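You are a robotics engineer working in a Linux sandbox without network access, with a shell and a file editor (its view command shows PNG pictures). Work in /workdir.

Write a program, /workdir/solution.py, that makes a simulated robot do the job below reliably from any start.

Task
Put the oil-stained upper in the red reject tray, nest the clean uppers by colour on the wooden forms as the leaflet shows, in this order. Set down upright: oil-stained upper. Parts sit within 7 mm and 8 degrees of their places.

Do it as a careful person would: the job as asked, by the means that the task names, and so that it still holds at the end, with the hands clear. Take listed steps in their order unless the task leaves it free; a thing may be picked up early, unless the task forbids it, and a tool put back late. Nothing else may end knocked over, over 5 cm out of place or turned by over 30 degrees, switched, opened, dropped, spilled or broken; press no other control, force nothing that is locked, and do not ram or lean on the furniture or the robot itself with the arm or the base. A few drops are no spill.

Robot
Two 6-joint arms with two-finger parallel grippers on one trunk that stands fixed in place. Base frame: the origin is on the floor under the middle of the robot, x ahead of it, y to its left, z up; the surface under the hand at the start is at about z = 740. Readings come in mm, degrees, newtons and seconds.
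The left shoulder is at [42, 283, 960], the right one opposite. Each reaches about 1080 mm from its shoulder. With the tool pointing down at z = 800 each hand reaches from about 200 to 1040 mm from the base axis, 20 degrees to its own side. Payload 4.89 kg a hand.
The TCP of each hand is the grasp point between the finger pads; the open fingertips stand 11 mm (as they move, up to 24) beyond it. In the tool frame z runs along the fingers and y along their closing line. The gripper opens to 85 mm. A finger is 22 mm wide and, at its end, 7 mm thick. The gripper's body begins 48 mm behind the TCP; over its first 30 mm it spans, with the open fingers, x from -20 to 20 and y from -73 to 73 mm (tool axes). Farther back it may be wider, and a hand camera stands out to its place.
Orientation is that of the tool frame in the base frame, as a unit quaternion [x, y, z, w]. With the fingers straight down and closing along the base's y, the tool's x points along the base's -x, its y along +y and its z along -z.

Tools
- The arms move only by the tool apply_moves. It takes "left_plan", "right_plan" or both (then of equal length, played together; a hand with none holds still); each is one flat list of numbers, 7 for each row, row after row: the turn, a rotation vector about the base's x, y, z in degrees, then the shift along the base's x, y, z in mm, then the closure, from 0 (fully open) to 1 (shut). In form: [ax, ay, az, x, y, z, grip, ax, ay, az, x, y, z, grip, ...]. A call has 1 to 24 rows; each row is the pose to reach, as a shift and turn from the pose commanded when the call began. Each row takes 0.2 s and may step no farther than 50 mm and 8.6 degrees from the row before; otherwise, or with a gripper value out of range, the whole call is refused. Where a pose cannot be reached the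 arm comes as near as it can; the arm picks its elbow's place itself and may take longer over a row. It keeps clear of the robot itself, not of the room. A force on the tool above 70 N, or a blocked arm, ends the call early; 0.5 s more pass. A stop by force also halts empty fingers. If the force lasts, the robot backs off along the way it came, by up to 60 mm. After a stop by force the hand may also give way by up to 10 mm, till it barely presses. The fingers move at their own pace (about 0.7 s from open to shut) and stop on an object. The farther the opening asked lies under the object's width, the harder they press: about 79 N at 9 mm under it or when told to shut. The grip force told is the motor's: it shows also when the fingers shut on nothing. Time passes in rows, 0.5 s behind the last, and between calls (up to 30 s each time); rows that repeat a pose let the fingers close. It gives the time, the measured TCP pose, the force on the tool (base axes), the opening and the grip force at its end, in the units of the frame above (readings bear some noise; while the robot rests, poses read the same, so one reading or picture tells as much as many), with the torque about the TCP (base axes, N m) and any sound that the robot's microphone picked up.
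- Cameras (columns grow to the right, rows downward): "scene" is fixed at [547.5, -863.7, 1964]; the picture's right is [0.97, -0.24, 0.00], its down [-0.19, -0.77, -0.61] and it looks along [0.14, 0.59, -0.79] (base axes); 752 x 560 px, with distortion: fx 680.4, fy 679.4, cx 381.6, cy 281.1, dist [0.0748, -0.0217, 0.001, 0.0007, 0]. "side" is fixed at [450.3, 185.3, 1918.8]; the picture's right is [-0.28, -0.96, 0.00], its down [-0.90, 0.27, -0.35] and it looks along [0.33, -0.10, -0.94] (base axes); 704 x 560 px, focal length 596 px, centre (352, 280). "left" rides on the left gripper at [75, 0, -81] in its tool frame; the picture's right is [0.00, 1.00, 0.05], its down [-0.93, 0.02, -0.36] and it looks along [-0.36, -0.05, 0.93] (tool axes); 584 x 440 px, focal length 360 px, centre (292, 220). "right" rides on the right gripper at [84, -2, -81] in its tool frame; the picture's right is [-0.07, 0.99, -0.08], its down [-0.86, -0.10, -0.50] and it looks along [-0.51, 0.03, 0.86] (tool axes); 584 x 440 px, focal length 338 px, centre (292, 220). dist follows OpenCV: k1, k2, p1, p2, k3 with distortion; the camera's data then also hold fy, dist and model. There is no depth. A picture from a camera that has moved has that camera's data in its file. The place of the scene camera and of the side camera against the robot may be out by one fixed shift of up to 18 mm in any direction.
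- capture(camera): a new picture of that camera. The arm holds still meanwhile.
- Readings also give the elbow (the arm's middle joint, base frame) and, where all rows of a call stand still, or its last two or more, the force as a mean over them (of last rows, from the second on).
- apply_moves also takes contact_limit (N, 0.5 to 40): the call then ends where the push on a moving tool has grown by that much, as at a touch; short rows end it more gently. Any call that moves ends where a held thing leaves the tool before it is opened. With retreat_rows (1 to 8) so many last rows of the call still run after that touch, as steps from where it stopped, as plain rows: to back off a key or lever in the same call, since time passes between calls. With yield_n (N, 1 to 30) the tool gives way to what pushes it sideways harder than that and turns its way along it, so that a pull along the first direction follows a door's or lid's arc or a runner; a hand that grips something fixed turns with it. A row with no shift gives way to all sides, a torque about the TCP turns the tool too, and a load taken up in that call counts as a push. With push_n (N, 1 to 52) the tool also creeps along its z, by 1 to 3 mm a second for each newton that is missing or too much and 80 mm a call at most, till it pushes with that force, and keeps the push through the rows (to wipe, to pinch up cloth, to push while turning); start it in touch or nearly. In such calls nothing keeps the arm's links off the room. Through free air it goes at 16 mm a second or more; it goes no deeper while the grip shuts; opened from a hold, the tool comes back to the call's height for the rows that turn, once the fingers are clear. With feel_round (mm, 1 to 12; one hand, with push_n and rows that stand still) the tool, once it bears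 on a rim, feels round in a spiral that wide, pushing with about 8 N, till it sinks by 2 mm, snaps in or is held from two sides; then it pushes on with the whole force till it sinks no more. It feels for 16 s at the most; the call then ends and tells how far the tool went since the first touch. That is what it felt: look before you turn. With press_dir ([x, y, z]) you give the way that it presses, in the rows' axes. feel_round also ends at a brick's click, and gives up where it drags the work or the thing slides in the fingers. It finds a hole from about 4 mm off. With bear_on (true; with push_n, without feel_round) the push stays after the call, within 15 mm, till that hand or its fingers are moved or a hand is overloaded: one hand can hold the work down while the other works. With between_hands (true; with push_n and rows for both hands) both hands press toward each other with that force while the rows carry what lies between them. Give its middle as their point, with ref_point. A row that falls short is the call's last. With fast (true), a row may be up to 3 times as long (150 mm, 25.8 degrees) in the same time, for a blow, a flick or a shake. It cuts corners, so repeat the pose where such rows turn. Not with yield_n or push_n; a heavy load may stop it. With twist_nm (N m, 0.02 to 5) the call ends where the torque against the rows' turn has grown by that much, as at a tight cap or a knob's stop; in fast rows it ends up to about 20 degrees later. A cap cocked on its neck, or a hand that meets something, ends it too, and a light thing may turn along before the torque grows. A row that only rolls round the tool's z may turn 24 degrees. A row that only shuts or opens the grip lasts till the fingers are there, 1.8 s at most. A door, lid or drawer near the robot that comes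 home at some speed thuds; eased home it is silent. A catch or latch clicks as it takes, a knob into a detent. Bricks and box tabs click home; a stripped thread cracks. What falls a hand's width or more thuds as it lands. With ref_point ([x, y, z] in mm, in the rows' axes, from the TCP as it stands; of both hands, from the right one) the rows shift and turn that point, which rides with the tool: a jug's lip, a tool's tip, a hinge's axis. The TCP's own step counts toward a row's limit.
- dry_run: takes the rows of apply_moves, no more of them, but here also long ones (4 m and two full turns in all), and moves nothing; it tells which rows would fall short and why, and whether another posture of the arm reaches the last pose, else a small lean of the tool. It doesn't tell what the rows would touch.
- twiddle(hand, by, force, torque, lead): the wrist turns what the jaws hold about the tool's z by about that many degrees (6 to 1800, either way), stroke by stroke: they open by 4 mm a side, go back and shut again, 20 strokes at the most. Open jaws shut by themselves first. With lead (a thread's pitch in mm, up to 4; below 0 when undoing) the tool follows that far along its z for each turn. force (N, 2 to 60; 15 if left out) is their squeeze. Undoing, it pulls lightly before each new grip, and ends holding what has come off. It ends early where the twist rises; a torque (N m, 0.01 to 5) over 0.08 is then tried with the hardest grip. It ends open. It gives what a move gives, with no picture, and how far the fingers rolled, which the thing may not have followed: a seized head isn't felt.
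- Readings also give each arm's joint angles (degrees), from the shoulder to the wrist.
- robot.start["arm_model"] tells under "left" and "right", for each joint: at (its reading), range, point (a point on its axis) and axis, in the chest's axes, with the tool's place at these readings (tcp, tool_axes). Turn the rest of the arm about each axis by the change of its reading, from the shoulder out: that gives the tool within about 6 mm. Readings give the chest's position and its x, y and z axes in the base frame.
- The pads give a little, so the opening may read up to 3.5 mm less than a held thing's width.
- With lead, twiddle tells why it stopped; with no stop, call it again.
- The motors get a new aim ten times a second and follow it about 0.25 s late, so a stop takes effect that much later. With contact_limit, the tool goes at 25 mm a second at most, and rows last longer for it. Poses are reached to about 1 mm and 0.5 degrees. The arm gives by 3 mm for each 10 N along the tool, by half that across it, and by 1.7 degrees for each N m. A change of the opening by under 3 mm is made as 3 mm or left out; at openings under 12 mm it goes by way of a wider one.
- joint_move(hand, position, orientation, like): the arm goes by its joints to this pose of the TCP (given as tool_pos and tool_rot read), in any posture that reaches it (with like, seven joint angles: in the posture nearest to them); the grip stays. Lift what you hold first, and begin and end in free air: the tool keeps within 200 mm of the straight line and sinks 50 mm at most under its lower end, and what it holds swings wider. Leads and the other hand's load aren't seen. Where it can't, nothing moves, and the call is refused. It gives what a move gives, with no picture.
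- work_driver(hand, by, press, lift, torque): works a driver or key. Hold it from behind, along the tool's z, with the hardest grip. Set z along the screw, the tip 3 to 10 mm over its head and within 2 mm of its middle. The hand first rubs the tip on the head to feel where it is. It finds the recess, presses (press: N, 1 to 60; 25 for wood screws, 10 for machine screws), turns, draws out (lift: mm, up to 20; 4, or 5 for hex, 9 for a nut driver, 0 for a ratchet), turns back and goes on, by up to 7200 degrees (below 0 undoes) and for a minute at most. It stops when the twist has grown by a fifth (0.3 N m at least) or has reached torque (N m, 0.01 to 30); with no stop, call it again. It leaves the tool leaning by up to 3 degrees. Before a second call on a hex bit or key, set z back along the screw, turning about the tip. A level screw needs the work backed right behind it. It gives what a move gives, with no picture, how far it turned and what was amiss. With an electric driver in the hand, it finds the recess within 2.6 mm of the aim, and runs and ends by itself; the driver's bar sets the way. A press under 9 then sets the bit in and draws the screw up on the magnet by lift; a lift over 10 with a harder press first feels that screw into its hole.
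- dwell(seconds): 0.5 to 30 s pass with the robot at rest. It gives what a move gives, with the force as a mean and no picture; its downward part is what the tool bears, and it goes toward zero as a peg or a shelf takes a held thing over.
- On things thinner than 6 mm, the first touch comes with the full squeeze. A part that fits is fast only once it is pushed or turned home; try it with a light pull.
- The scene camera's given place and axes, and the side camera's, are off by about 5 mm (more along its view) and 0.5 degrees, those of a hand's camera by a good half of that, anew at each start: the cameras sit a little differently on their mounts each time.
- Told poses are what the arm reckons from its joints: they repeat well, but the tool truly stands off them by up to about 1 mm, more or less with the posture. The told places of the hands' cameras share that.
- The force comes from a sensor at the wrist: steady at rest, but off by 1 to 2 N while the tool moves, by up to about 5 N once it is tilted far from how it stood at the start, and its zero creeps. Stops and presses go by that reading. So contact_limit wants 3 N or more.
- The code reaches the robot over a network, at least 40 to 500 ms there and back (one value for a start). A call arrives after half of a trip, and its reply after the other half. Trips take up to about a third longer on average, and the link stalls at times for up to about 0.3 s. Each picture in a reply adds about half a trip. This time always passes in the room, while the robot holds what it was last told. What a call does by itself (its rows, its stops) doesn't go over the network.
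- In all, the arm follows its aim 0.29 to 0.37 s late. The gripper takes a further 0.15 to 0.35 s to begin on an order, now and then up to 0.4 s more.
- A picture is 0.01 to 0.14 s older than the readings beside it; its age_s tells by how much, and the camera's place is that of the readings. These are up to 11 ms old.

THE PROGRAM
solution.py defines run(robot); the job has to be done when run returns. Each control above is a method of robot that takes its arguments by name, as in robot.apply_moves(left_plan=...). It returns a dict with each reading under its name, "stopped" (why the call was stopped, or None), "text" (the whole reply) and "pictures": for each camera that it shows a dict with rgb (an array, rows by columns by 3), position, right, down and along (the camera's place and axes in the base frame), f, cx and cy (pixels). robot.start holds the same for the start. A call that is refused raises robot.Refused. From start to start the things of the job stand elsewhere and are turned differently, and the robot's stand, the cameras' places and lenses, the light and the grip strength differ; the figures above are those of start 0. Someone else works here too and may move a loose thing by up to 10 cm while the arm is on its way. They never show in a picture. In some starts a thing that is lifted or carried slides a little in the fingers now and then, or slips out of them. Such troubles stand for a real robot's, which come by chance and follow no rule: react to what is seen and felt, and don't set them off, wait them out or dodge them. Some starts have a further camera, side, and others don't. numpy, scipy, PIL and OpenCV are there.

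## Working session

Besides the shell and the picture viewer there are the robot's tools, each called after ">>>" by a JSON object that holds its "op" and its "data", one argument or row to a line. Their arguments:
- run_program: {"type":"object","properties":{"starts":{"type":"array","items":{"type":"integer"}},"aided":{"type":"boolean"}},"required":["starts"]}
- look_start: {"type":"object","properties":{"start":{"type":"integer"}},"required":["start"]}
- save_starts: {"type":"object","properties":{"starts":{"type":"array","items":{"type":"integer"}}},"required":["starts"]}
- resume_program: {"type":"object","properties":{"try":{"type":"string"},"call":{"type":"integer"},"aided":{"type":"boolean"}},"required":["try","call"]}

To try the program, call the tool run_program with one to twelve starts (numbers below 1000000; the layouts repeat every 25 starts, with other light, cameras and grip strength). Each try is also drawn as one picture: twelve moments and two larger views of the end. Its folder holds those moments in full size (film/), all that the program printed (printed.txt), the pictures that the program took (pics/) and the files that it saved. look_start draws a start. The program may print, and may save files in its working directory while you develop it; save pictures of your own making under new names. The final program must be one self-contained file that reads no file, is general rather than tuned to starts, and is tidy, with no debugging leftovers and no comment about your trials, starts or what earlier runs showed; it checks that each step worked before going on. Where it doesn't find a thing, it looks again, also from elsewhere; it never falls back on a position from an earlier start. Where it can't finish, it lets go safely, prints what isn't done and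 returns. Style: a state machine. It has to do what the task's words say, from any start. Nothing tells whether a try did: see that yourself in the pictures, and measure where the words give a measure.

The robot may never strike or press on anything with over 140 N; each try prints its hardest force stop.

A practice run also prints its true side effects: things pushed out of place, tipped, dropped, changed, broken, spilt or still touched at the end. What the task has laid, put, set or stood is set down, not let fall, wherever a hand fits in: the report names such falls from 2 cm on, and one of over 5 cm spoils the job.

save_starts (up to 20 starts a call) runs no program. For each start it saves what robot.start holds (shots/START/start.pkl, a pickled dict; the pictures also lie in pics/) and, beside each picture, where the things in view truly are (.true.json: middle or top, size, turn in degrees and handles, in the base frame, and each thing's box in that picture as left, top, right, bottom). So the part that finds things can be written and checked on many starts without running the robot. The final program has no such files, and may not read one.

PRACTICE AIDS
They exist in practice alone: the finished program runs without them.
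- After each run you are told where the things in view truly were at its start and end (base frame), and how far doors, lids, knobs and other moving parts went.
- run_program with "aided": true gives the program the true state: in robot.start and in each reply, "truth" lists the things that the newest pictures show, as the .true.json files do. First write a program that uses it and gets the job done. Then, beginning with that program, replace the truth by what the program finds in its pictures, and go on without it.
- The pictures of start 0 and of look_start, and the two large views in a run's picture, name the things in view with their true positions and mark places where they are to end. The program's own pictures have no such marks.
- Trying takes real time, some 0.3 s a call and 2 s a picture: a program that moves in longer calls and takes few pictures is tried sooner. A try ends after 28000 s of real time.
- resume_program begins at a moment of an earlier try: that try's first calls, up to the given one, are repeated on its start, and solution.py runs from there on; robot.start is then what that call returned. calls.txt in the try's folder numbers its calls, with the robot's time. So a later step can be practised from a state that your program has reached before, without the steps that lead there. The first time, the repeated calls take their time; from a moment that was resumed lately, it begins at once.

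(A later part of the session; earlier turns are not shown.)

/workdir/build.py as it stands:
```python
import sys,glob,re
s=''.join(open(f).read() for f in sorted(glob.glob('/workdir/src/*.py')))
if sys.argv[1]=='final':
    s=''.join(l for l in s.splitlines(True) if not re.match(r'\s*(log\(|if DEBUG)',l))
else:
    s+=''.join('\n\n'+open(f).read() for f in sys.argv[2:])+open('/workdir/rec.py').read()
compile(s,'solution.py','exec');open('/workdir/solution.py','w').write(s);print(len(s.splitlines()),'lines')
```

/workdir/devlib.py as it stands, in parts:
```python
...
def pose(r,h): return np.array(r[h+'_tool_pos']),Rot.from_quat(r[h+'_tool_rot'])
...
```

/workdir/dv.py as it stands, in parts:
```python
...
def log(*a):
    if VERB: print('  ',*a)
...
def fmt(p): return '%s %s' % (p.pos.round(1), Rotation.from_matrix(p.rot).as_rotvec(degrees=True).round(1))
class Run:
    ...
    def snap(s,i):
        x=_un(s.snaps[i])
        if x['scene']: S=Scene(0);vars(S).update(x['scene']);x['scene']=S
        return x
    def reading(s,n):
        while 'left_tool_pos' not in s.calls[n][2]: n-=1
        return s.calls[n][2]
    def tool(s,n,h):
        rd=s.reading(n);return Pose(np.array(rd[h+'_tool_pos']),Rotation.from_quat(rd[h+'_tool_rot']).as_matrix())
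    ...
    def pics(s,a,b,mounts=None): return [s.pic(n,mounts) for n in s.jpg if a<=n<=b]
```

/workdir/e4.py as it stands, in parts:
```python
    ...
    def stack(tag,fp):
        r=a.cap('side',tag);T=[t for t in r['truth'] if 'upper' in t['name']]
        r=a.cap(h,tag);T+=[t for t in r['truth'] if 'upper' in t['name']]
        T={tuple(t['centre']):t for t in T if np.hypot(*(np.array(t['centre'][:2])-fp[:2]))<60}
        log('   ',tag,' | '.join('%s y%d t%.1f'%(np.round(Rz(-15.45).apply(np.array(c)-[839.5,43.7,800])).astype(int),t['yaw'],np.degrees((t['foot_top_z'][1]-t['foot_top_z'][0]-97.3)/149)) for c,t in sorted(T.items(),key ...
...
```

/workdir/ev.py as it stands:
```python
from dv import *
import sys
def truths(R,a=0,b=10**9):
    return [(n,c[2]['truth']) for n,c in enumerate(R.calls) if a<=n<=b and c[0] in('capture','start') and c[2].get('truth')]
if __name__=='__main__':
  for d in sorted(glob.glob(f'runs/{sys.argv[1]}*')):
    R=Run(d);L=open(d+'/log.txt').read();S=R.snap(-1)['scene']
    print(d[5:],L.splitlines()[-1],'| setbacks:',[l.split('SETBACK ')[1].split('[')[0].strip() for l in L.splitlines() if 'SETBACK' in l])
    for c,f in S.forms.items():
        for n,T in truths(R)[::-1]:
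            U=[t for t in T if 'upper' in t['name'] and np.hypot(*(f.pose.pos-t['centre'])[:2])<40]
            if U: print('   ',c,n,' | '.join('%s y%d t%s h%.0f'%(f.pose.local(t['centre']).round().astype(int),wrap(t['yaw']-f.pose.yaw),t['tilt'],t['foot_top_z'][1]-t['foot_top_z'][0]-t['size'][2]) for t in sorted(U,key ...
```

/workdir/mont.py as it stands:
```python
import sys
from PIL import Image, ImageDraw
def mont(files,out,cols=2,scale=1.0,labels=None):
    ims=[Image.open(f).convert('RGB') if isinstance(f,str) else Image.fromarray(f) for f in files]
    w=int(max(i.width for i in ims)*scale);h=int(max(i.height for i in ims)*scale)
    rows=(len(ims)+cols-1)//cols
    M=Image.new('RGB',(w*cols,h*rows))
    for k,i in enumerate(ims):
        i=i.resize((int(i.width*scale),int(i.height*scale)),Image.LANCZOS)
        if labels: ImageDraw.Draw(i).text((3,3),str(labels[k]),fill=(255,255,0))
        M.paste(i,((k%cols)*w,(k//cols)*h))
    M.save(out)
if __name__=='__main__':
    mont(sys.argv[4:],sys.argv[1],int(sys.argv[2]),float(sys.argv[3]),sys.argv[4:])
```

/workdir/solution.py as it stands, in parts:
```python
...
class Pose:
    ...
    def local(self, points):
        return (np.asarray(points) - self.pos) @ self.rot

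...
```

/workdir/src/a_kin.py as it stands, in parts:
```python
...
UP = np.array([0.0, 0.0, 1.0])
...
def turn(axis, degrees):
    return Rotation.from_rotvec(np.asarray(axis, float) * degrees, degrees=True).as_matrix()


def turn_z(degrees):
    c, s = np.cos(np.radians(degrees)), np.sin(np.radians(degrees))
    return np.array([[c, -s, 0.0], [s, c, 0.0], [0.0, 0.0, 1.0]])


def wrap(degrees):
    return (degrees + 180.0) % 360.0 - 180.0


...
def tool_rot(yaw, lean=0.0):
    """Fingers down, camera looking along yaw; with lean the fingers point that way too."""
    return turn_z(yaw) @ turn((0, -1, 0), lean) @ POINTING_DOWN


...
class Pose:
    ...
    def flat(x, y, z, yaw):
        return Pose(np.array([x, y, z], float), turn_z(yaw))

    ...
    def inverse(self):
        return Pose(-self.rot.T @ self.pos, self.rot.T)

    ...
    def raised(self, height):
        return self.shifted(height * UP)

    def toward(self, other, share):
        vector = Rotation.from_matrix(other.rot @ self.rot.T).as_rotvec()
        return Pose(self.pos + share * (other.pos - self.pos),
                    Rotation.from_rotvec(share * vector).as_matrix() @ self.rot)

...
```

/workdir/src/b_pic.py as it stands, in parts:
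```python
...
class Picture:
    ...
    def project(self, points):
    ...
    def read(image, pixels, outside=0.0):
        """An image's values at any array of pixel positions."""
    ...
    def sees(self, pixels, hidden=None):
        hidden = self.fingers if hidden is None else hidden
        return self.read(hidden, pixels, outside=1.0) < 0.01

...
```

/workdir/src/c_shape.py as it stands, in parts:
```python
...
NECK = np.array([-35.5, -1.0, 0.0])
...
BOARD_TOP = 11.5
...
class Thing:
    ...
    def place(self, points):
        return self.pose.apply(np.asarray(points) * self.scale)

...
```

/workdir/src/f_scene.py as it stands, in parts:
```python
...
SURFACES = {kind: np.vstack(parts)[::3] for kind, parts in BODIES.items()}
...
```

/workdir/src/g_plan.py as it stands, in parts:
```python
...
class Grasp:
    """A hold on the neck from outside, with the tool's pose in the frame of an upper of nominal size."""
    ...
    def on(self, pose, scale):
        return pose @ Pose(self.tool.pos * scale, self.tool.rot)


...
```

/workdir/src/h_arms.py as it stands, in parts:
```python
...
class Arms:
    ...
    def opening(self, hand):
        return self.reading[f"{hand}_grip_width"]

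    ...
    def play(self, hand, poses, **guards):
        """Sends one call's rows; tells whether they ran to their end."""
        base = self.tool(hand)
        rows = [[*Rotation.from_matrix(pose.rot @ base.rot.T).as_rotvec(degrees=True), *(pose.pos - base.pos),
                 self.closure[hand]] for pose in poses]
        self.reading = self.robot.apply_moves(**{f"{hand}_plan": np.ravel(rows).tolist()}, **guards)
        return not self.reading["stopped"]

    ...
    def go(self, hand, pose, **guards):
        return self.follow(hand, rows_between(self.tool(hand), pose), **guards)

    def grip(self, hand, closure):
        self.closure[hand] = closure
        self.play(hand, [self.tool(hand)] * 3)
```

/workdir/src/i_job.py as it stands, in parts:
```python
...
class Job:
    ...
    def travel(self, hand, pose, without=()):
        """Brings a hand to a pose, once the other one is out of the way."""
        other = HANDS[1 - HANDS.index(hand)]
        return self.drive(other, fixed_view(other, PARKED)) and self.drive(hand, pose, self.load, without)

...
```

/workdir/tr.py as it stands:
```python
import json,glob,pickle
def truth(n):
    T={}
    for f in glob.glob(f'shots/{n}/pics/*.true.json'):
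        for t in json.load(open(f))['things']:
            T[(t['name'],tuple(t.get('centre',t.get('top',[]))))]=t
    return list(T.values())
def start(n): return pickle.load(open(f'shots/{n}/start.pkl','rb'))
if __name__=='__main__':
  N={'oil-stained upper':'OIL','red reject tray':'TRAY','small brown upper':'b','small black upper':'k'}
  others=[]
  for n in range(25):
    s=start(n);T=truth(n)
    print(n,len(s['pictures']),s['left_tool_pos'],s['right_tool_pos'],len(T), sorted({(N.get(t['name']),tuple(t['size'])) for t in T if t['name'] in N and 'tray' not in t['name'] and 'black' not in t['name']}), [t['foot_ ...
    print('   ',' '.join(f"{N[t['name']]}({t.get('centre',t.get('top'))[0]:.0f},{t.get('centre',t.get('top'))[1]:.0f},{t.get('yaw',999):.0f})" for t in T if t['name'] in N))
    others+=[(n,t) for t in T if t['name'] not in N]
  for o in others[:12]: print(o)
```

View /workdir/runs/015_start25/film.png

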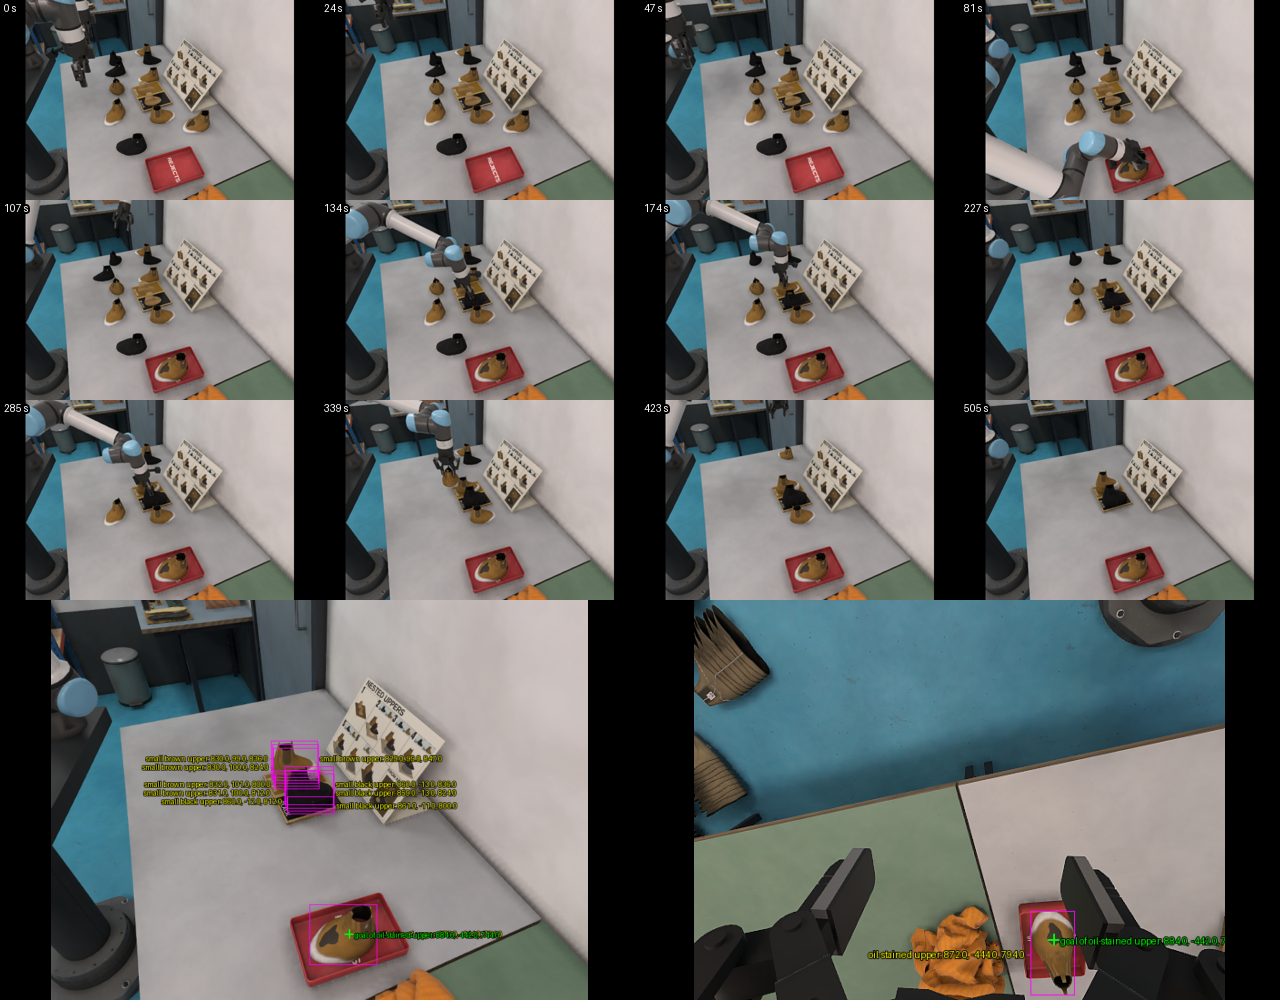

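```bash
cd /workdir && grep -h -E "after|later|push|contact" runs/010_start0/log.txt runs/011_start0/log.txt runs/008_start0/log.txt| cut -c1-220; tail -n3 runs/010_start0/solution.py runs/011_start0/solution.py | cut -c1-200; cat > w.py <<'E'
from ev import *
R=Run(126);S=R.snap(-1)['scene']
for c,f in S.forms.items():
    last=None
    for n,T in truths(R):
        U=[t for t in T if 'upper' in t['name'] and np.hypot(*(f.pose.pos-t['centre'])[:2])<40]
        s=' | '.join('%s t%s %s'%(f.pose.local(t['centre']).round().astype(int),t['tilt'],(np.array(t['foot_top_z'])-f.pose.pos[2]).round().astype(int)) for t in sorted(U,key=lambda t:t['centre'][2]))
        if U and s!=last: print(c,n,s);last=s
E
python w.py; grep -E "plan|touch|press" runs/015_start126/log.txt
```

```text
  k 0 contact z -0.5 [0.2, 0.0, 0.9]
    after   [ 5 57  0] y15 t-0.1
  k 1 contact z -0.3 [-0.5, -0.2, 1.4]
    after   [ 4 58  0] y15 t-0.1 | [ 4 57 13] y15 t0.7
  k 2 contact z 1.9 [0.7, -0.7, 1.3]
    after   [ 4 59  0] y16 t-0.1 | [ 3 59 12] y15 t1.0 | [ 3 59 25] y15 t1.8
  k 3 contact z 1.0 [-0.3, -0.6, 1.5]
    after   [ 7 58  0] y16 t-0.1 | [ 6 58 12] y15 t0.7 | [ 5 58 24] y16 t1.8 | [ 5 58 36] y15 t3.0
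  k 4 contact z 0.4 [0.8, 0.2, 0.7]
    after   [ 6 59  0] y16 t-0.1 | [ 5 58 12] y15 t0.7 | [ 5 58 24] y16 t2.2 | [ 4 58 35] y16 t3.7 | [ 4 58 47] y16 t4.5
    later   [ 6 59  0] y16 t-0.1 | [ 5 58 12] y15 t0.7 | [ 5 58 24] y16 t2.2 | [ 4 58 35] y16 t3.7 | [ 4 58 47] y16 t4.5
  k 0 contact z -0.6 [0.2, -0.1, 0.7]
  push -1.5 [-4.7, 1.7, 29.0]
    after   [ 8 56  0] y15 t-0.1
  k 1 contact z 0.9 [0.4, -0.4, -0.4]
  push 0.5 [-5.7, 0.0, 28.7]
    after   [ 7 57  0] y15 t-0.1 | [ 6 57 12] y15 t0.7
  k 2 contact z 4.4 [0.7, -0.3, -0.9]
  push 1.6 [0.8, -0.3, 28.6]
    after   [ 7 57  0] y15 t-0.1 | [ 6 57 12] y14 t0.7 | [ 6 58 25] y16 t1.8
  k 3 contact z 5.4 [0.0, -0.3, -0.9]
  push 0.8 [-5.1, 1.7, 29.0]
    after   [ 7 57  0] y15 t-0.1 | [ 7 57 12] y14 t0.7 | [ 6 57 24] y15 t2.2 | [ 6 58 36] y15 t3.0
  k 4 contact z 4.9 [1.8, -0.1, -1.5]
  push -0.9 [-0.7, 3.3, 28.9]
    after   [ 8 57  0] y15 t-0.1 | [ 8 57 12] y14 t0.7 | [ 7 57 23] y14 t2.2 | [ 6 58 34] y15 t3.7 | [ 6 58 47] y15 t4.5
    later   [ 8 57  0] y15 t-0.1 | [ 8 57 12] y14 t0.7 | [ 7 57 23] y14 t2.2 | [ 6 58 34] y15 t3.7 | [ 6 58 47] y15 t4.5
  k 0 contact z -0.7 [0.2, -0.3, 0.5]
    contact [ 6 58  0] y16 t0.3
    after   [ 5 58  0] y16 t-0.1
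  k 1 contact z -0.2 [0.6, 0.5, 1.6]
    contact [ 3 60  0] y16 t0.3 | [ 3 60 13] y16 t0.3
    after   [ 3 60  0] y16 t-0.1 | [ 3 59 12] y16 t0.7
  k 2 contact z 0.7 [-0.7, 0.0, 2.5]
    contact [ 4 58  0] y16 t0.3 | [ 4 58 13] y16 t0.3 | [ 3 59 26] y15 t1.0
    after   [ 4 58  0] y16 t-0.1 | [ 3 59 12] y15 t1.0 | [ 3 59 25] y15 t1.8
left go [794.4  90.4 886. ] err [ 5.5  2.1 63.6] 0.82 stopped in row 2 (left hand): the force on the tool passed its limit at 83 N (the readings are from after the stop); the commanded pose is now the measured one F [2.0
  k 3 contact z 84.1 [0.8, -0.2, 2.9]
    contact [ 4 58  0] y16 t-0.1 | [ 4 58 12] y15 t0.7 | [ 3 58 23] y15 t1.4 | [ -9  62 129] y52 t14.9 | [ -9  63 129] y52 t14.5
    after   [ 4 58  0] y16 t-0.1 | [ 3 59 12] y15 t2.2 | [ 2 58 23] y15 t4.5 | [-29  12  66] y-14 t23.7
  k 4 contact z -9.6 [1.5, 0.7, 0.2]
    contact [ 7 58  0] y16 t-0.1 | [ 6 58 11] y15 t2.2 | [ 5 58 22] y16 t4.5 | [ 4 58 34] y17 t7.2
    after   [ 7 58  0] y16 t-0.1 | [ 6 58 11] y16 t2.2 | [ 5 57 23] y16 t4.5 | [ 4 57 34] y16 t6.8
==> runs/010_start0/solution.py <==
        move(x,y,yaw,k,tilt,dl,FORCE,ERR,PITCH)
    robot.dwell(seconds=30);stack('later  ',np.array([800,90]))
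    a.save()

==> runs/011_start0/solution.py <==
        move(x,y,yaw,k,tilt,dl,FORCE,ERR,PITCH)
    robot.dwell(seconds=30);stack('later  ',np.array([800,90]))
    a.save()
black 56 [  1   1 159] t0 [107 212]
black 62 [ 1  0 51] t0 [ -2 103]
black 86 [ 1  0 51] t0 [ -2 103] | [  1   0 173] t0 [120 225]
black 92 [ 3  1 51] t0 [ -2 103] | [ 1  1 63] t2 [  8 119]
black 117 [ 3  1 51] t0 [ -2 103] | [ 1  1 63] t2 [  8 119] | [  1   1 186] t0 [133 238]
black 123 [ 2  0 51] t0 [ -2 103] | [ 1  0 63] t2 [  8 119] | [ 0 -1 76] t5 [ 17 134]
black 156 [ 2  0 51] t0 [ -2 103] | [ 1  0 63] t2 [  8 119] | [ 0 -1 76] t5 [ 17 134] | [  0   0 199] t0 [146 251]
black 162 [ 1  2 51] t0 [ -2 103] | [ 0  1 63] t2 [  8 119] | [-1  0 75] t5 [ 17 134] | [-2 -1 88] t7 [ 26 150]
brown 70 [  0   0 160] t0 [107 213]
brown 76 [ 2  0 51] t0 [ -2 103]
brown 102 [ 2  0 51] t0 [ -2 103] | [  2   1 173] t1 [120 227]
brown 108 [ 2  0 51] t0 [ -2 103] | [ 0  0 63] t2 [  8 119]
brown 131 [ 2  0 51] t0 [ -2 103] | [ 0  0 63] t2 [  8 119] | [  0  -1 182] t1 [128 236]
brown 137 [ 3  2 51] t0 [ -2 103] | [ 2  1 64] t2 [  9 118] | [ 0  0 76] t4 [ 18 134]
brown 172 [ 3  2 51] t0 [ -2 103] | [ 2  1 64] t2 [  9 118] | [ 0  0 76] t4 [ 18 134] | [  1   0 199] t0 [146 251]
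brown 178 [ 1  2 51] t0 [ -2 103] | [-1  2 63] t2 [  7 119] | [-1  2 75] t5 [ 17 134] | [-3  1 88] t7 [ 26 150]
brown 186 [ 1  2 51] t0 [ -2 103] | [-1  2 63] t2 [  7 119] | [-1  2 75] t5 [ 17 134] | [-3  1 88] t7 [ 26 150] | [  1   0 211] t0 [159 264]
brown 192 [ 3  2 51] t0 [ -2 103] | [ 1  1 63] t2 [  8 119] | [-1  0 75] t5 [ 17 134] | [-1  0 88] t7 [ 26 150] | [ -1  -1 100] t9 [ 36 165]
   plan tray [1030. -338.  738.] 14 0 right 180 -15 -> tray [ 843. -513.  742.] 5
   touch [ 1.4 -0.8  0.1] [-0.3, 0.1, 0.4] 50.4
   plan black [581.  22. 738.] -80 0 left 180 -15 -> black [866. -76. 751.] 12
   touch [ 0.1  0.3 -0.4] [0.9, -0.1, 0.7] 51.7
   press [ 0.7 -1.2 -0.6] [0.5, -2.9, 27.7] 51.7
   plan brown [874. 220. 738.] 15 0 left 180 0 -> brown [841.  45. 751.] 12
   touch [ 0.4  0.3 -0.1] [-0.2, 0.2, 0.7] 51.2
   press [ 1.7 -0.4 -0.3] [-0.3, -2.1, 26.8] 51.2
   plan black [573. 234. 738.] -27 0 right 0 0 -> black [866. -76. 764.] 12
   touch [-0.3  0.8  0.9] [-0.6, 0.2, 1.1] 51.2
   press [2.1 0.8 0.5] [-0.9, -3.8, 30.6] 51.2
   plan brown [ 578. -201.  738.] 76 0 left 180 0 -> brown [841.  45. 764.] 12
   touch [-0.1  0.7  2.9] [-0.4, -0.1, -0.6] 50.8
   press [ 0.5 -0.1  0.6] [-3.3, 1.9, 30.9] 50.8
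   plan black [625. 411. 738.] -150 0 left 165 -15 -> black [866. -76. 776.] 12
   touch [-0.1 -0.2  4.2] [0.3, -0.1, 1.0] 51.9
   press [ 0.4 -1.1  0.4] [-1.3, -0.6, 27.7] 51.9
   plan brown [850. 338. 738.] -2 0 left 0 0 -> brown [841.  45. 776.] 12
   touch [-0.   0.5  9.2] [0.0, 0.2, 0.3] 49.6
   press [ 0.9 -0.4  8.8] [-0.4, -2.0, 29.0] 49.6
   plan black [892. 466. 738.] 154 0 left 180 0 -> None [798. 204. 738.] 57
   touch [0.5 0.3 0. ] [0.0, 0.5, 1.2] 51.7
   plan black [798. 204. 738.] 57 0 left 165 -15 -> black [866. -76. 789.] 12
   touch [-0.3  0.8  4.9] [0.9, -0.6, -0.3] 52.4
   press [ 0.5 -0.   1.4] [-2.7, 2.6, 29.3] 52.4
   plan brown [ 792. -317.  738.] 168 0 right 165 -15 -> brown [841.  45. 789.] 12
   touch [ 0.1 -0.3  5.3] [-0.3, -0.3, 1.7] 52.4
   press [-0.2  0.1  1.5] [-4.7, -3.3, 29.5] 52.4
   plan brown [ 928. -219.  738.] 13 0 right 0 15 -> brown [841.  45. 802.] 12
   touch [ 0.1 -0.2  6.4] [-0.4, -0.5, 2.0] 51.9
   press [ 1.2 -1.2  5. ] [-0.6, -3.7, 30.1] 51.9
```

```bash
cd /workdir && python - <<'E'
from dv import *
S=Run(126).snap(-1)['scene']
for f in S.forms.values():print(f.pose.pos,f.pose.yaw,f.scale)
E
tail -n 14 runs/015_start126/calls.txt
cat > x1.py <<'E'
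def pile(a,h,form,tag):
    T=a.robot.capture(camera=h)['truth']
    U=sorted([t for t in T if 'upper' in t['name'] and np.hypot(*(form.pos-t['centre'])[:2])<40],key=lambda t:t['centre'][2])
    log('%-14s'%tag,' | '.join('%s y%d t%s h%.0f'%(form.local(t['centre']).round().astype(int),wrap(t['yaw']-form.yaw),t['tilt'],t['foot_top_z'][1]-t['foot_top_z'][0]-t['size'][2]) for t in U))
    return U
def pitched(pose,s,deg):
    p=Pose((NECK+72*UP)*s,np.eye(3));return pose@p@Pose(np.zeros(3),turn((0,-1,0),deg))@p.inverse()
def run(robot):
    j=Job(robot);a=j.arms;h='left';s=1.07
    form=Pose.flat(841,45,750.5,12);top=form.raised(48*s)
    g=Grasp(Pose(NECK+72*UP,tool_rot(0,0)),0)
    j.travel(h,g.on(top,s).raised(70));U=pile(a,h,form,'start')
    for p,F in ((0,0),(0,50),(5,30),(5,50),(10,50),(-8,30),(10,15)):
        now=pitched(top,s,-U[-1]['tilt'])
        a.go(h,g.on(now,s).raised(50));a.go(h,g.on(now,s));a.grip(h,0.7)
        want=g.on(pitched(top,s,p),s)
        rows=[a.tool(h).toward(want,min(1,i/6)) for i in range(1,18)]
        a.play(h,rows,**(dict(push_n=F,press_dir=[0,0,-1]) if F else {}))
        log('  p',p,'F',F,fmt(want.inverse()@a.tool(h)),(np.array(a.reading[h+'_contact_force'])@form.rot).round(1),(np.array(a.reading[h+'_torque'])@form.rot).round(2),a.opening(h))
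        pile(a,h,form,'  held')
        a.grip(h,0);U=pile(a,h,form,'  released')
        a.go(h,a.tool(h).raised(50))
E
python build.py dev x1.py
```

```text
[866.05 -75.87 750.74] 11.878933035018965 1.0702686117448632
[840.67  44.79 750.74] 11.878933035018965 1.0702686117448632
180 387.4 s capture
181 390.6 s apply_moves
182 390.7 s capture
183 392.7 s apply_moves
184 393.7 s apply_moves
185 396.6 s apply_moves
186 396.8 s capture
187 402.2 s apply_moves
188 405.4 s apply_moves
189 408.3 s apply_moves
190 409.4 s apply_moves
191 411.2 s apply_moves
192 411.3 s capture
193 415.7 s apply_moves
1409 lines
```

>>> {"op": "resume_program", "data": {
  "try": "015_start126",
  "call": 191,
  "aided": true
}}

```text
start 126: the program ran to its end; ended at 509 s after 59 calls; force stops 0; side effects: none; picture: runs/016_start126/film.png
truly, at the start (base frame, mm): oil-stained upper middle [1032.0, -338.0, 788.0], turned 18.0 degrees; red reject tray top [844.0, -514.0, 741.0], turned 95.0 degrees; small brown upper middle [791.0, -317.0, 790.0], turned 168.0 degrees; small brown upper middle [874.0, 220.0, 790.0], turned 15.0 degrees; small brown upper middle [928.0, -219.0, 790.0], turned 13.0 degrees; small brown upper middle [850.0, 338.0, 790.0], turned -2.0 degrees; small brown upper middle [578.0, -201.0, 790.0], turned 76.0 degrees; small black upper middle [891.0, 465.0, 790.0], turned 155.0 degrees; small black upper middle [625.0, 410.0, 790.0], turned -150.0 degrees; small black upper middle [572.0, 233.0, 790.0], turned -26.0 degrees; small black upper middle [581.0, 21.0, 790.0], turned -80.0 degrees; red reject tray middle [844.0, -514.0, 752.0], turned -85.0 degrees
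truly, at the end (base frame, mm): oil-stained upper middle [846.0, -515.0, 792.0], turned 8.0 degrees; red reject tray top [844.0, -514.0, 741.0], turned 95.0 degrees; small brown upper middle [840.0, 44.0, 839.0], turned 9.0 degrees; small brown upper middle [843.0, 46.0, 802.0], turned 12.0 degrees; small brown upper middle [840.0, 44.0, 851.0], turned 9.0 degrees; small brown upper middle [841.0, 45.0, 826.0], turned 10.0 degrees; small brown upper middle [841.0, 46.0, 814.0], turned 11.0 degrees; small black upper middle [864.0, -77.0, 839.0], turned 11.0 degrees; small black upper middle [865.0, -76.0, 826.0], turned 12.0 degrees; small black upper middle [866.0, -75.0, 814.0], turned 13.0 degrees; small black upper middle [867.0, -74.0, 802.0], turned 14.0 degrees; nesting leaflet middle [1088.0, 34.0, 865.0], turned -78.0 degrees
truly, parts that move: light switch rocker turns from -7 (shut) to 7 (open) degrees: 7 at the start, 7 to 7 on the way, 7 at the end
```

```bash
cd /workdir; cat runs/016_start126/log.txt
```

```text
start          [ 2  2 52] y2 t0 h1 | [ 0  1 64] y1 t2 h7 | [-1  0 76] y0 t5 h13 | [-1  0 88] y-1 t7 h20 | [ -1  -1 100] y-1 t9 h25
  p 0 F 0 [ 0.8  0.  -0.7] [-0.1  0.7  0.1] [-3.6  1.1  1.4] [ 0.12  0.34 -0.01] 52.8
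  held         [ 2  1 52] y0 t0 h1 | [ 2  1 64] y1 t0 h2 | [ 2  1 78] y0 t1 h4 | [ 1  0 90] y-1 t2 h5 | [  1   0 106] y-1 t1 h4
  released     [ 2  1 52] y1 t0 h1 | [ 1  1 64] y0 t2 h7 | [ 0  0 76] y-1 t5 h13 | [-1 -1 88] y-2 t7 h20 | [ -1  -2 100] y-3 t9 h25
  p 0 F 50 [ 2.3 -1.   1.5] [ 0.3 -0.7 -0.1] [-15.    7.1  50.7] [ 0.1   0.16 -0.15] 52.8
  held         [ 2  1 52] y1 t0 h1 | [ 1  0 64] y0 t2 h6 | [ 1 -1 76] y-1 t3 h11 | [ 1 -1 88] y-2 t4 h12 | [  1  -2 102] y-3 t5 h14
  released     [ 2  0 52] y1 t0 h1 | [ 1  0 64] y0 t1 h4 | [ 0 -1 76] y-1 t3 h10 | [-1 -2 90] y-2 t5 h15 | [ -2  -3 102] y-3 t8 h22
  p 5 F 30 [ 2.2 -0.2  1.6] [-0.3  0.  -0. ] [-12.6   4.9  29.1] [0.51 0.23 0.01] 52.8
  held         [ 2  1 52] y1 t0 h1 | [ 2  1 64] y0 t1 h3 | [ 2  0 76] y-1 t2 h5 | [ 2 -1 90] y-2 t2 h7 | [  2  -1 102] y-3 t3 h9
  released     [ 2  2 52] y0 t0 h1 | [ 1  1 64] y-1 t2 h7 | [ 0  0 76] y-1 t4 h13 | [-1 -1 88] y-3 t7 h19 | [ -1  -1 100] y-3 t9 h25
  p 5 F 50 [ 3.7 -0.3  1.5] [-0.1 -0.2  0.1] [-18.7   8.1  49.2] [0.36 0.2  0.01] 52.8
  held         [ 2  1 52] y1 t0 h1 | [ 1  1 64] y0 t2 h6 | [ 1  0 76] y-1 t3 h8 | [ 1 -1 90] y-2 t3 h10 | [  2  -1 102] y-3 t4 h12
  released     [ 2  1 52] y1 t0 h1 | [ 1  1 64] y0 t1 h4 | [ 0  0 76] y-1 t3 h10 | [ 0 -1 90] y-2 t6 h16 | [ -1  -2 102] y-3 t8 h22
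  p 10 F 50 [4.3 0.6 2.3] [-0.  -0.6  0. ] [-19.8   8.   50.4] [1.63 0.59 0.37] 53.2
  held         [ 3  1 52] y0 t0 h1 | [ 2  1 64] y0 t1 h3 | [ 2  0 76] y-1 t2 h5 | [ 2  0 90] y-2 t2 h7 | [  2  -1 102] y-3 t3 h9
  released     [ 2  2 52] y0 t0 h1 | [ 1  1 64] y0 t2 h8 | [ 0  0 76] y-1 t5 h13 | [ 0 -1 88] y-3 t7 h19 | [  0  -2 100] y-3 t9 h24
  p -8 F 30 [-0.8 -0.4  1. ] [ 0.7 -0.8  0.1] [-2.9  2.3 29.6] [ 0.01 -0.19 -0.05] 53.2
  held         [ 2  1 52] y1 t0 h1 | [ 1  0 64] y0 t2 h7 | [ 0 -1 76] y-1 t4 h12 | [ 0 -2 88] y-2 t6 h17 | [  1  -2 100] y-3 t7 h19
  released     [ 2  1 52] y1 t0 h1 | [ 1  1 64] y0 t1 h4 | [ 0  0 76] y-1 t3 h10 | [ 0 -1 90] y-2 t5 h15 | [ -1  -2 102] y-3 t8 h21
  p 10 F 15 [ 3.8 -0.1  1. ] [-0.5  0.6  0.1] [-13.1   3.7  14.7] [0.4  0.54 0.04] 52.8
  held         [ 3  0 52] y0 t0 h1 | [ 2  1 64] y-1 t1 h3 | [ 2  0 78] y-1 t1 h5 | [ 2 -1 90] y-2 t2 h7 | [  2  -1 104] y-3 t3 h9
  released     [ 2  1 52] y0 t0 h1 | [ 0  1 64] y-1 t2 h7 | [ 0  0 76] y-2 t5 h13 | [-1 -1 88] y-3 t7 h20 | [ -1  -1 100] y-3 t9 h26
real 195 s, cpu 1 s, calls 60, pictures 15
```

```bash
cd /workdir && python - <<'E'
s=open('x1.py').read();s=s[:s.index('    for p,F in')]
open('x0.py','w').write(s)
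open('x1.py','w').write(s+'''    def take():
        now=pitched(top,s,-U[-1]['tilt'])
        a.go(h,g.on(now,s));a.grip(h,0.7)
    def push(want,F,n=14):
        rows=[a.tool(h).toward(want,min(1,i/6)) for i in range(1,n)]
        a.play(h,rows,**(dict(push_n=F,press_dir=[0,0,-1]) if F else {}))
        log('   F',F,fmt(want.inverse()@a.tool(h)),(np.array(a.reading[h+'_contact_force'])@form.rot).round(1),(np.array(a.reading[h+'_torque'])@form.rot).round(2),a.opening(h))
    def at(p=0,x=0,y=0,yaw=0,roll=0):
        c=Pose((NECK+72*UP)*s,np.eye(3))
        return g.on(pitched(top,s,p)@c@Pose(np.array([x,y,0.]),turn_z(yaw)@turn((1,0,0),roll))@c.inverse(),s)
    for tag,steps in [
        ('ramp',[(at(-3),50),(None,15),(None,3)]),
        ('ramp up',[(at(3),50),(None,15),(None,3)]),
        ('back',[(at(-3,x=-5),30),(None,5)]),
        ('back light',[(at(0,x=-7),4)]),
        ('fwd',[(at(-3,x=5),30),(None,5)]),
        ('yaw+',[(at(-3,yaw=7),40),(None,5)]),
        ('yaw-',[(at(-3,yaw=-7),40),(None,5)]),
        ('wiggle',[(at(-3,yaw=6),50),(at(-3,yaw=-6),50),(at(-3),50)]),
        ]:
        take()
        for want,F in steps: push(want or a.tool(h),F)
        pile(a,h,form,tag+' held')
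        a.grip(h,0.3);a.grip(h,0);U=pile(a,h,form,'  released')
''')
E
python build.py dev x1.py
```

```text
1423 lines
```

>>> {"op": "resume_program", "data": {
  "try": "015_start126",
  "call": 191,
  "aided": true
}}

```text
start 126: the program ran to its end; ended at 540 s after 69 calls; force stops 0; side effects: none; picture: runs/017_start126/film.png
truly, at the start (base frame, mm): oil-stained upper middle [1032.0, -338.0, 788.0], turned 18.0 degrees; red reject tray top [844.0, -514.0, 741.0], turned 95.0 degrees; small brown upper middle [791.0, -317.0, 790.0], turned 168.0 degrees; small brown upper middle [874.0, 220.0, 790.0], turned 15.0 degrees; small brown upper middle [928.0, -219.0, 790.0], turned 13.0 degrees; small brown upper middle [850.0, 338.0, 790.0], turned -2.0 degrees; small brown upper middle [578.0, -201.0, 790.0], turned 76.0 degrees; small black upper middle [891.0, 465.0, 790.0], turned 155.0 degrees; small black upper middle [625.0, 410.0, 790.0], turned -150.0 degrees; small black upper middle [572.0, 233.0, 790.0], turned -26.0 degrees; small black upper middle [581.0, 21.0, 790.0], turned -80.0 degrees; red reject tray middle [844.0, -514.0, 752.0], turned -85.0 degrees
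truly, at the end (base frame, mm): oil-stained upper middle [846.0, -515.0, 792.0], turned 8.0 degrees; red reject tray top [844.0, -514.0, 741.0], turned 95.0 degrees; small brown upper middle [841.0, 43.0, 839.0], turned 8.0 degrees; small brown upper middle [844.0, 45.0, 802.0], turned 11.0 degrees; small brown upper middle [841.0, 43.0, 852.0], turned 7.0 degrees; small brown upper middle [842.0, 44.0, 827.0], turned 9.0 degrees; small brown upper middle [843.0, 45.0, 815.0], turned 10.0 degrees; small black upper middle [864.0, -77.0, 839.0], turned 11.0 degrees; small black upper middle [865.0, -76.0, 826.0], turned 12.0 degrees; small black upper middle [866.0, -75.0, 814.0], turned 13.0 degrees; small black upper middle [867.0, -74.0, 802.0], turned 14.0 degrees; nesting leaflet middle [1088.0, 34.0, 865.0], turned -78.0 degrees
```

```bash
cd /workdir; cat runs/017_start126/log.txt
```

```text
start          [ 2  2 52] y2 t0 h1 | [ 0  1 64] y1 t2 h7 | [-1  0 76] y0 t5 h13 | [-1  0 88] y-1 t7 h20 | [ -1  -1 100] y-1 t9 h25
   F 50 [-0.8  0.   2.2] [0.4 0.1 0.1] [-8.7  5.4 51.1] [ 0.4   0.47 -0.08] 53.2
   F 15 [ 0.1  0.  -0.1] [-0.1 -0.1 -0. ] [-4.6  1.9 14.7] [ 0.07 -0.07 -0.07] 53.2
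   F 3 [-0.1  0.1 -0.1] [-0.   0.1 -0. ] [-1.2 -0.   2.9] [ 0.02 -0.13 -0.05] 53.2
ramp held      [ 3  3 52] y2 t0 h1 | [ 1  2 64] y1 t2 h6 | [ 0  1 76] y0 t4 h11 | [ 1  0 88] y-1 t5 h14 | [  1   0 102] y-1 t5 h15
  released     [ 3  3 52] y2 t0 h1 | [ 1  2 64] y1 t1 h4 | [ 0  1 76] y0 t3 h10 | [ 0  0 90] y-1 t5 h15 | [ -1  -1 102] y-2 t8 h21
   F 50 [2.9 0.  1.5] [ 0.  -0.5 -0.1] [-15.    8.5  50. ] [0.36 0.39 0.01] 52.8
   F 15 [-0.1 -0.  -0.1] [-0.   0.1  0. ] [-8.5  4.1 14.7] [ 0.02 -0.01 -0.02] 52.8
   F 3 [-1.2 -0.3 -0.9] [-0.2  0.3  0. ] [-3.4  0.3  2.7] [ 0.19  0.11 -0.04] 52.8
ramp up held   [ 3  1 52] y2 t0 h2 | [ 2  1 64] y1 t1 h4 | [ 2  1 78] y0 t2 h6 | [ 2  0 90] y-1 t3 h8 | [  3  -2 104] y-2 t3 h10
  released     [ 2  2 52] y2 t0 h1 | [ 1  2 64] y1 t2 h7 | [ 0  1 76] y0 t4 h13 | [ 0  0 88] y-1 t7 h18 | [  0  -1 102] y-2 t9 h25
   F 30 [-3.1 -0.1  2.6] [ 0.8 -0.6 -0.2] [ 0.5 -0.1 29.3] [-0.05 -0.16 -0.01] 53.2
   F 5 [ 1.6  0.7 -0.3] [-0.5  0.3  0.1] [0.6 0.4 4.2] [ 0.02 -0.09 -0.02] 53.2
back held      [-2  2 52] y2 t0 h1 | [-2  1 64] y1 t1 h3 | [-3  1 76] y0 t2 h8 | [-3  0 90] y-1 t4 h11 | [ -3   0 102] y-1 t5 h14
  released     [-2  2 52] y2 t0 h1 | [-3  2 64] y1 t2 h7 | [-4  1 76] y0 t5 h13 | [-4  0 88] y-1 t7 h19 | [ -4  -1 100] y-2 t9 h25
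   F 4 [0.6 0.3 3.5] [-0.   0.3  0.3] [-0.7 -0.1  4.4] [ 0.02  0.35 -0.03] 54.0
back light held [-4  2 54] y2 t2 h7 | [-5  1 68] y1 t2 h5 | [-6  0 80] y0 t1 h3 | [-6  0 94] y-1 t1 h2 | [ -7  -1 106] y-2 t1 h2
  released     [-4  0 52] y0 t0 h1 | [-6 -1 64] y-1 t2 h8 | [-7 -1 76] y-2 t5 h14 | [-8 -2 88] y-3 t7 h19 | [ -8  -3 100] y-5 t9 h25
   F 30 [ 0.4 -0.6  1.7] [ 0.3  0.4 -0.3] [-5.9  1.2 29.3] [ 0.16  0.38 -0.05] 53.2
   F 5 [-1.1  1.   0. ] [-0.1 -0.2 -0. ] [-0.5 -0.9  4.2] [-0.02 -0.01 -0.03] 53.2
fwd held       [ 0  1 52] y0 t0 h1 | [-1  0 64] y-1 t2 h6 | [-2 -1 76] y-2 t4 h12 | [-1 -1 88] y-3 t5 h14 | [ -1  -2 102] y-4 t6 h16
  released     [ 1  1 52] y0 t0 h1 | [ 0  0 64] y-1 t1 h4 | [-1  0 76] y-2 t3 h10 | [-2 -1 90] y-3 t5 h15 | [ -2  -2 102] y-4 t8 h20
   F 40 [-0.3 -0.8  4.7] [ 0.1 -0.7  0.4] [-3.9  2.8 39.4] [ 0.13  0.18 -0.35] 54.5
   F 5 [-0.2  0.6 -0.3] [ 0.1  0.4 -0.4] [0.3 0.6 5.8] [ 0.   -0.14 -0.05] 54.5
yaw+ held      [ 2  6 52] y6 t0 h1 | [ 1  5 64] y6 t1 h3 | [ 0  4 76] y5 t3 h8 | [ 0  3 88] y4 t4 h12 | [  1   3 102] y3 t5 h14
  released     [ 1  3 52] y8 t0 h1 | [ 1  3 64] y7 t1 h3 | [-1  2 76] y6 t3 h9 | [-2  1 90] y6 t5 h15 | [ -2   0 102] y5 t8 h21
   F 40 [ 0.3 -0.9  3.8] [ 0.2  0.1 -1.1] [-8.4  0.9 41.4] [0.3  0.47 0.36] 53.6
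   F 5 [-0.2  1.  -0.3] [-0.1 -0.1  0.9] [-1.7 -0.4  4.9] [ 0.11 -0.06  0.02] 53.6
yaw- held      [ 2  2 52] y2 t0 h1 | [ 2  1 64] y0 t1 h3 | [ 1  0 76] y-1 t2 h8 | [ 1 -1 90] y-2 t3 h10 | [  2  -2 102] y-4 t4 h12
  released     [ 2  2 52] y1 t0 h1 | [ 1  1 64] y0 t2 h7 | [ 0  0 76] y-1 t4 h13 | [-1 -1 88] y-2 t7 h19 | [ -1  -1 100] y-3 t9 h24
   F 50 [-0.1 -0.4  4.3] [ 0.2 -0.3  0.9] [-9.6  5.9 50.2] [ 0.35  0.38 -0.49] 54.0
   F 50 [-0.5 -0.1  4.4] [-0.1 -0.5 -1.7] [-11.2   4.   47.7] [-0.07 -0.36  0.35] 54.0
   F 50 [-0.4  0.1  4.5] [ 0.3 -0.4  1.7] [-11.    5.   49.9] [ 0.15 -0.13 -0.57] 54.0
wiggle held    [ 3 -1 52] y-1 t0 h1 | [ 2  0 64] y-2 t2 h6 | [ 1 -1 76] y-3 t3 h9 | [ 1 -2 88] y-3 t4 h12 | [  2  -2 102] y-4 t5 h14
  released     [ 3 -1 52] y-1 t0 h1 | [ 2  0 64] y-2 t2 h5 | [ 1 -1 76] y-3 t4 h11 | [ 0 -2 88] y-4 t6 h16 | [  0  -2 102] y-5 t8 h22
real 301 s, cpu 1 s, calls 70, pictures 17
```

```bash
cd /workdir && python build.py dev
```

```text
1385 lines
```

>>> {"op": "run_program", "data": {
  "starts": [0,1,50,26],
  "aided": true
}}

```text
start 0: the program ran to its end; ended at 428 s after 184 calls; force stops 0; side effects: none; picture: runs/018_start0/film.png
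truly, at the start (base frame, mm): oil-stained upper middle [1049.0, -221.0, 791.0], turned -165.0 degrees; red reject tray top [884.0, -442.0, 744.0], turned 100.0 degrees; small brown upper middle [623.0, -96.0, 789.0], turned -127.0 degrees; small brown upper middle [844.0, 218.0, 789.0], turned -178.0 degrees; small brown upper middle [886.0, -136.0, 789.0], turned 8.0 degrees; small brown upper middle [627.0, 151.0, 789.0], turned 103.0 degrees; small brown upper middle [836.0, 575.0, 789.0], turned 148.0 degrees; small black upper middle [896.0, 443.0, 789.0], turned 7.0 degrees; small black upper middle [613.0, 489.0, 789.0], turned 74.0 degrees; small black upper middle [616.0, 321.0, 789.0], turned -176.0 degrees; small black upper middle [708.0, -303.0, 789.0], turned 170.0 degrees
truly, at the end (base frame, mm): oil-stained upper middle [879.0, -440.0, 794.0], turned -168.0 degrees; red reject tray top [884.0, -442.0, 744.0], turned 100.0 degrees; small brown upper middle [831.0, 101.0, 823.0], turned 15.0 degrees; small brown upper middle [832.0, 102.0, 800.0], turned 16.0 degrees; small brown upper middle [831.0, 101.0, 847.0], turned 14.0 degrees; small brown upper middle [831.0, 102.0, 812.0], turned 15.0 degrees; small brown upper middle [830.0, 101.0, 835.0], turned 15.0 degrees; small black upper middle [859.0, -10.0, 836.0], turned 14.0 degrees; small black upper middle [859.0, -10.0, 823.0], turned 15.0 degrees; small black upper middle [861.0, -9.0, 800.0], turned 16.0 degrees; small black upper middle [860.0, -10.0, 812.0], turned 15.0 degrees
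truly, parts that move: light switch rocker turns from -7 (shut) to 7 (open) degrees: 7 at the start, 7 to 7 on the way, 7 at the end
{'tray': 1, 'black': 4, 'brown': 5}

start 1: the program ran to its end; ended at 401 s after 193 calls; force stops 0; side effects: none; picture: runs/018_start1/film.png
truly, at the start (base frame, mm): oil-stained upper middle [1032.0, -338.0, 788.0], turned 18.0 degrees; red reject tray top [844.0, -514.0, 741.0], turned 95.0 degrees; small brown upper middle [791.0, -317.0, 790.0], turned 168.0 degrees; small brown upper middle [874.0, 220.0, 790.0], turned 15.0 degrees; small brown upper middle [928.0, -219.0, 790.0], turned 13.0 degrees; small brown upper middle [850.0, 338.0, 790.0], turned -2.0 degrees; small brown upper middle [578.0, -201.0, 790.0], turned 76.0 degrees; small black upper middle [891.0, 465.0, 790.0], turned 155.0 degrees; small black upper middle [625.0, 410.0, 790.0], turned -150.0 degrees; small black upper middle [572.0, 233.0, 790.0], turned -26.0 degrees; small black upper middle [581.0, 21.0, 790.0], turned -80.0 degrees
truly, at the end (base frame, mm): oil-stained upper middle [849.0, -515.0, 792.0], turned 9.0 degrees; red reject tray top [844.0, -514.0, 741.0], turned 95.0 degrees; small brown upper middle [842.0, 43.0, 840.0], turned 10.0 degrees; small brown upper middle [843.0, 46.0, 802.0], turned 13.0 degrees; small brown upper middle [842.0, 44.0, 854.0], turned 11.0 degrees; small brown upper middle [842.0, 44.0, 828.0], turned 11.0 degrees; small brown upper middle [842.0, 45.0, 815.0], turned 12.0 degrees; small black upper middle [867.0, -78.0, 841.0], turned 11.0 degrees; small black upper middle [866.0, -78.0, 827.0], turned 12.0 degrees; small black upper middle [868.0, -77.0, 815.0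], turned 12.0 degrees; small black upper middle [868.0, -77.0, 802.0], turned 13.0 degrees
{'tray': 1, 'black': 4, 'brown': 5}

start 50: the program ran to its end; ended at 271 s after 143 calls; force stops 0; side effects: none; picture: runs/018_start50/film.png
truly, at the start (base frame, mm): oil-stained upper middle [1049.0, -221.0, 791.0], turned -165.0 degrees; red reject tray top [884.0, -442.0, 744.0], turned 100.0 degrees; small brown upper middle [623.0, -96.0, 789.0], turned -127.0 degrees; small brown upper middle [844.0, 218.0, 789.0], turned -178.0 degrees; small brown upper middle [886.0, -136.0, 789.0], turned 8.0 degrees; small brown upper middle [627.0, 151.0, 789.0], turned 103.0 degrees; small brown upper middle [836.0, 575.0, 789.0], turned 148.0 degrees; small black upper middle [896.0, 443.0, 789.0], turned 7.0 degrees; small black upper middle [613.0, 489.0, 789.0], turned 74.0 degrees; small black upper middle [616.0, 321.0, 789.0], turned -176.0 degrees; small black upper middle [708.0, -303.0, 789.0], turned 170.0 degrees
truly, at the end (base frame, mm): oil-stained upper middle [883.0, -442.0, 794.0], turned 14.0 degrees; red reject tray top [881.0, -448.0, 744.0], turned 98.0 degrees; small brown upper middle [623.0, -96.0, 789.0], turned -127.0 degrees; small brown upper middle [822.0, 104.0, 800.0], turned 28.0 degrees; small brown upper middle [886.0, -136.0, 789.0], turned 8.0 degrees; small brown upper middle [627.0, 151.0, 789.0], turned 103.0 degrees; small brown upper middle [836.0, 575.0, 789.0], turned 148.0 degrees; small black upper middle [896.0, 443.0, 789.0], turned 7.0 degrees; small black upper middle [613.0, 489.0, 789.0], turned 74.0 degrees; small black upper middle [861.0, -12.0, 800.0], turned 15.0 degrees;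 small black upper middle [708.0, -303.0, 789.0], turned 170.0 degrees
{'tray': 1, 'black': 1, 'brown': 0}

start 26: the program ran to its end; ended at 415 s after 193 calls; force stops 0; side effects: none; picture: runs/018_start26/film.png
truly, at the start (base frame, mm): oil-stained upper middle [1032.0, -338.0, 788.0], turned 18.0 degrees; red reject tray top [844.0, -514.0, 741.0], turned 95.0 degrees; small brown upper middle [791.0, -317.0, 790.0], turned 168.0 degrees; small brown upper middle [874.0, 220.0, 790.0], turned 15.0 degrees; small brown upper middle [928.0, -219.0, 790.0], turned 13.0 degrees; small brown upper middle [850.0, 338.0, 790.0], turned -2.0 degrees; small brown upper middle [578.0, -201.0, 790.0], turned 76.0 degrees; small black upper middle [891.0, 465.0, 790.0], turned 155.0 degrees; small black upper middle [625.0, 410.0, 790.0], turned -150.0 degrees; small black upper middle [572.0, 233.0, 790.0], turned -26.0 degrees; small black upper middle [581.0, 21.0, 790.0], turned -80.0 degrees
truly, at the end (base frame, mm): oil-stained upper middle [846.0, -513.0, 792.0], turned 8.0 degrees; red reject tray top [844.0, -514.0, 741.0], turned 95.0 degrees; small brown upper middle [841.0, 45.0, 839.0], turned 12.0 degrees; small brown upper middle [843.0, 46.0, 802.0], turned 12.0 degrees; small brown upper middle [841.0, 45.0, 852.0], turned 11.0 degrees; small brown upper middle [841.0, 45.0, 827.0], turned 11.0 degrees; small brown upper middle [842.0, 45.0, 815.0], turned 11.0 degrees; small black upper middle [866.0, -75.0, 840.0], turned 11.0 degrees; small black upper middle [866.0, -75.0, 827.0], turned 12.0 degrees; small black upper middle [867.0, -75.0, 815.0], turned 11.0 degrees; small black upper middle [867.0, -74.0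, 802.0], turned 12.0 degrees
{'tray': 1, 'black': 4, 'brown': 5}
```

```bash
cd /workdir; python ev.py 018
```

```text
018_start0 real 468 s, cpu 25 s, calls 185, pictures 55 | setbacks: []
    black 183 [ 2  0 47] y1 t0 h0 | [ 1  0 59] y0 t1 h2 | [ 0  0 70] y0 t2 h5 | [ 0  0 83] y0 t3 h8
    brown 183 [ 3  0 47] y1 t0 h0 | [ 2  0 59] y0 t1 h2 | [ 2 -1 70] y0 t2 h7 | [ 1  0 82] y0 t4 h10 | [ 2 -1 94] y0 t4 h12
018_start1 real 440 s, cpu 27 s, calls 194, pictures 58 | setbacks: []
    black 192 [ 2  0 51] y1 t0 h1 | [ 2  0 64] y0 t1 h4 | [ 0 -1 76] y0 t3 h10 | [ 1 -1 90] y0 t4 h12
    brown 192 [ 3  2 51] y1 t0 h1 | [ 2  1 64] y0 t1 h4 | [ 2  0 77] y0 t2 h7 | [ 1 -1 89] y-1 t4 h11 | [  2   0 103] y0 t5 h13
018_start26 real 447 s, cpu 26 s, calls 194, pictures 58 | setbacks: []
    black 192 [ 2  0 51] y0 t0 h1 | [ 2 -1 64] y0 t1 h2 | [ 1 -1 76] y0 t2 h6 | [ 1 -1 89] y0 t3 h9
    brown 192 [ 4 -1 51] y0 t0 h1 | [ 2 -2 64] y0 t1 h2 | [ 1 -2 76] y0 t2 h7 | [ 1 -2 88] y0 t4 h11 | [  1  -2 101] y0 t4 h12
018_start50 real 259 s, cpu 32 s, calls 144, pictures 56 | setbacks: ['An upper slipped out of the fingers', 'The upper is not where it was', 'An upper slipped out of the fingers', 'An upper slipped out of the fingers']
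    black 142 [ 2 -2 48] y0 t0 h0
    brown 142 [-6  5 48] y13 t0 h0
```

```bash
cd /workdir && cat > w.py <<'E'
from ev import *
out=[];lab=[]
for st in (0,1):
    R=Run(st);S=R.snap(0)['scene'];P=R.pics(0,52);b=S.board
    P=[p for p in P if p.sees(p.project(b.place(SURFACES['board']))).mean()>0.95]
    print(len(P))
    for p in P[:4]:
        g=np.stack(np.meshgrid(np.arange(125,-125,-.5),np.arange(110,-110,-.5))[::-1],-1)
        pts=b.place(np.dstack([g,np.full(g.shape[:2],BOARD_TOP)]))
        im=np.clip(p.read(p.rgb,p.project(pts))*1.3,0,255).astype(np.uint8)
        for x in range(-100,101,20): im[int((110-x)*2),::6]=(0,255,255) if x else (255,0,0)
        for y in (-57.6,57.6): im[::6,int((125-y)*2)]=(255,0,0)
        out.append(im);lab.append(str((b.pose.local(p.camera.pos)/b.scale).round()))
mont(out[:6],'/tmp/a.png',3,1,lab)
E
python w.py
```

```text
4
4
```

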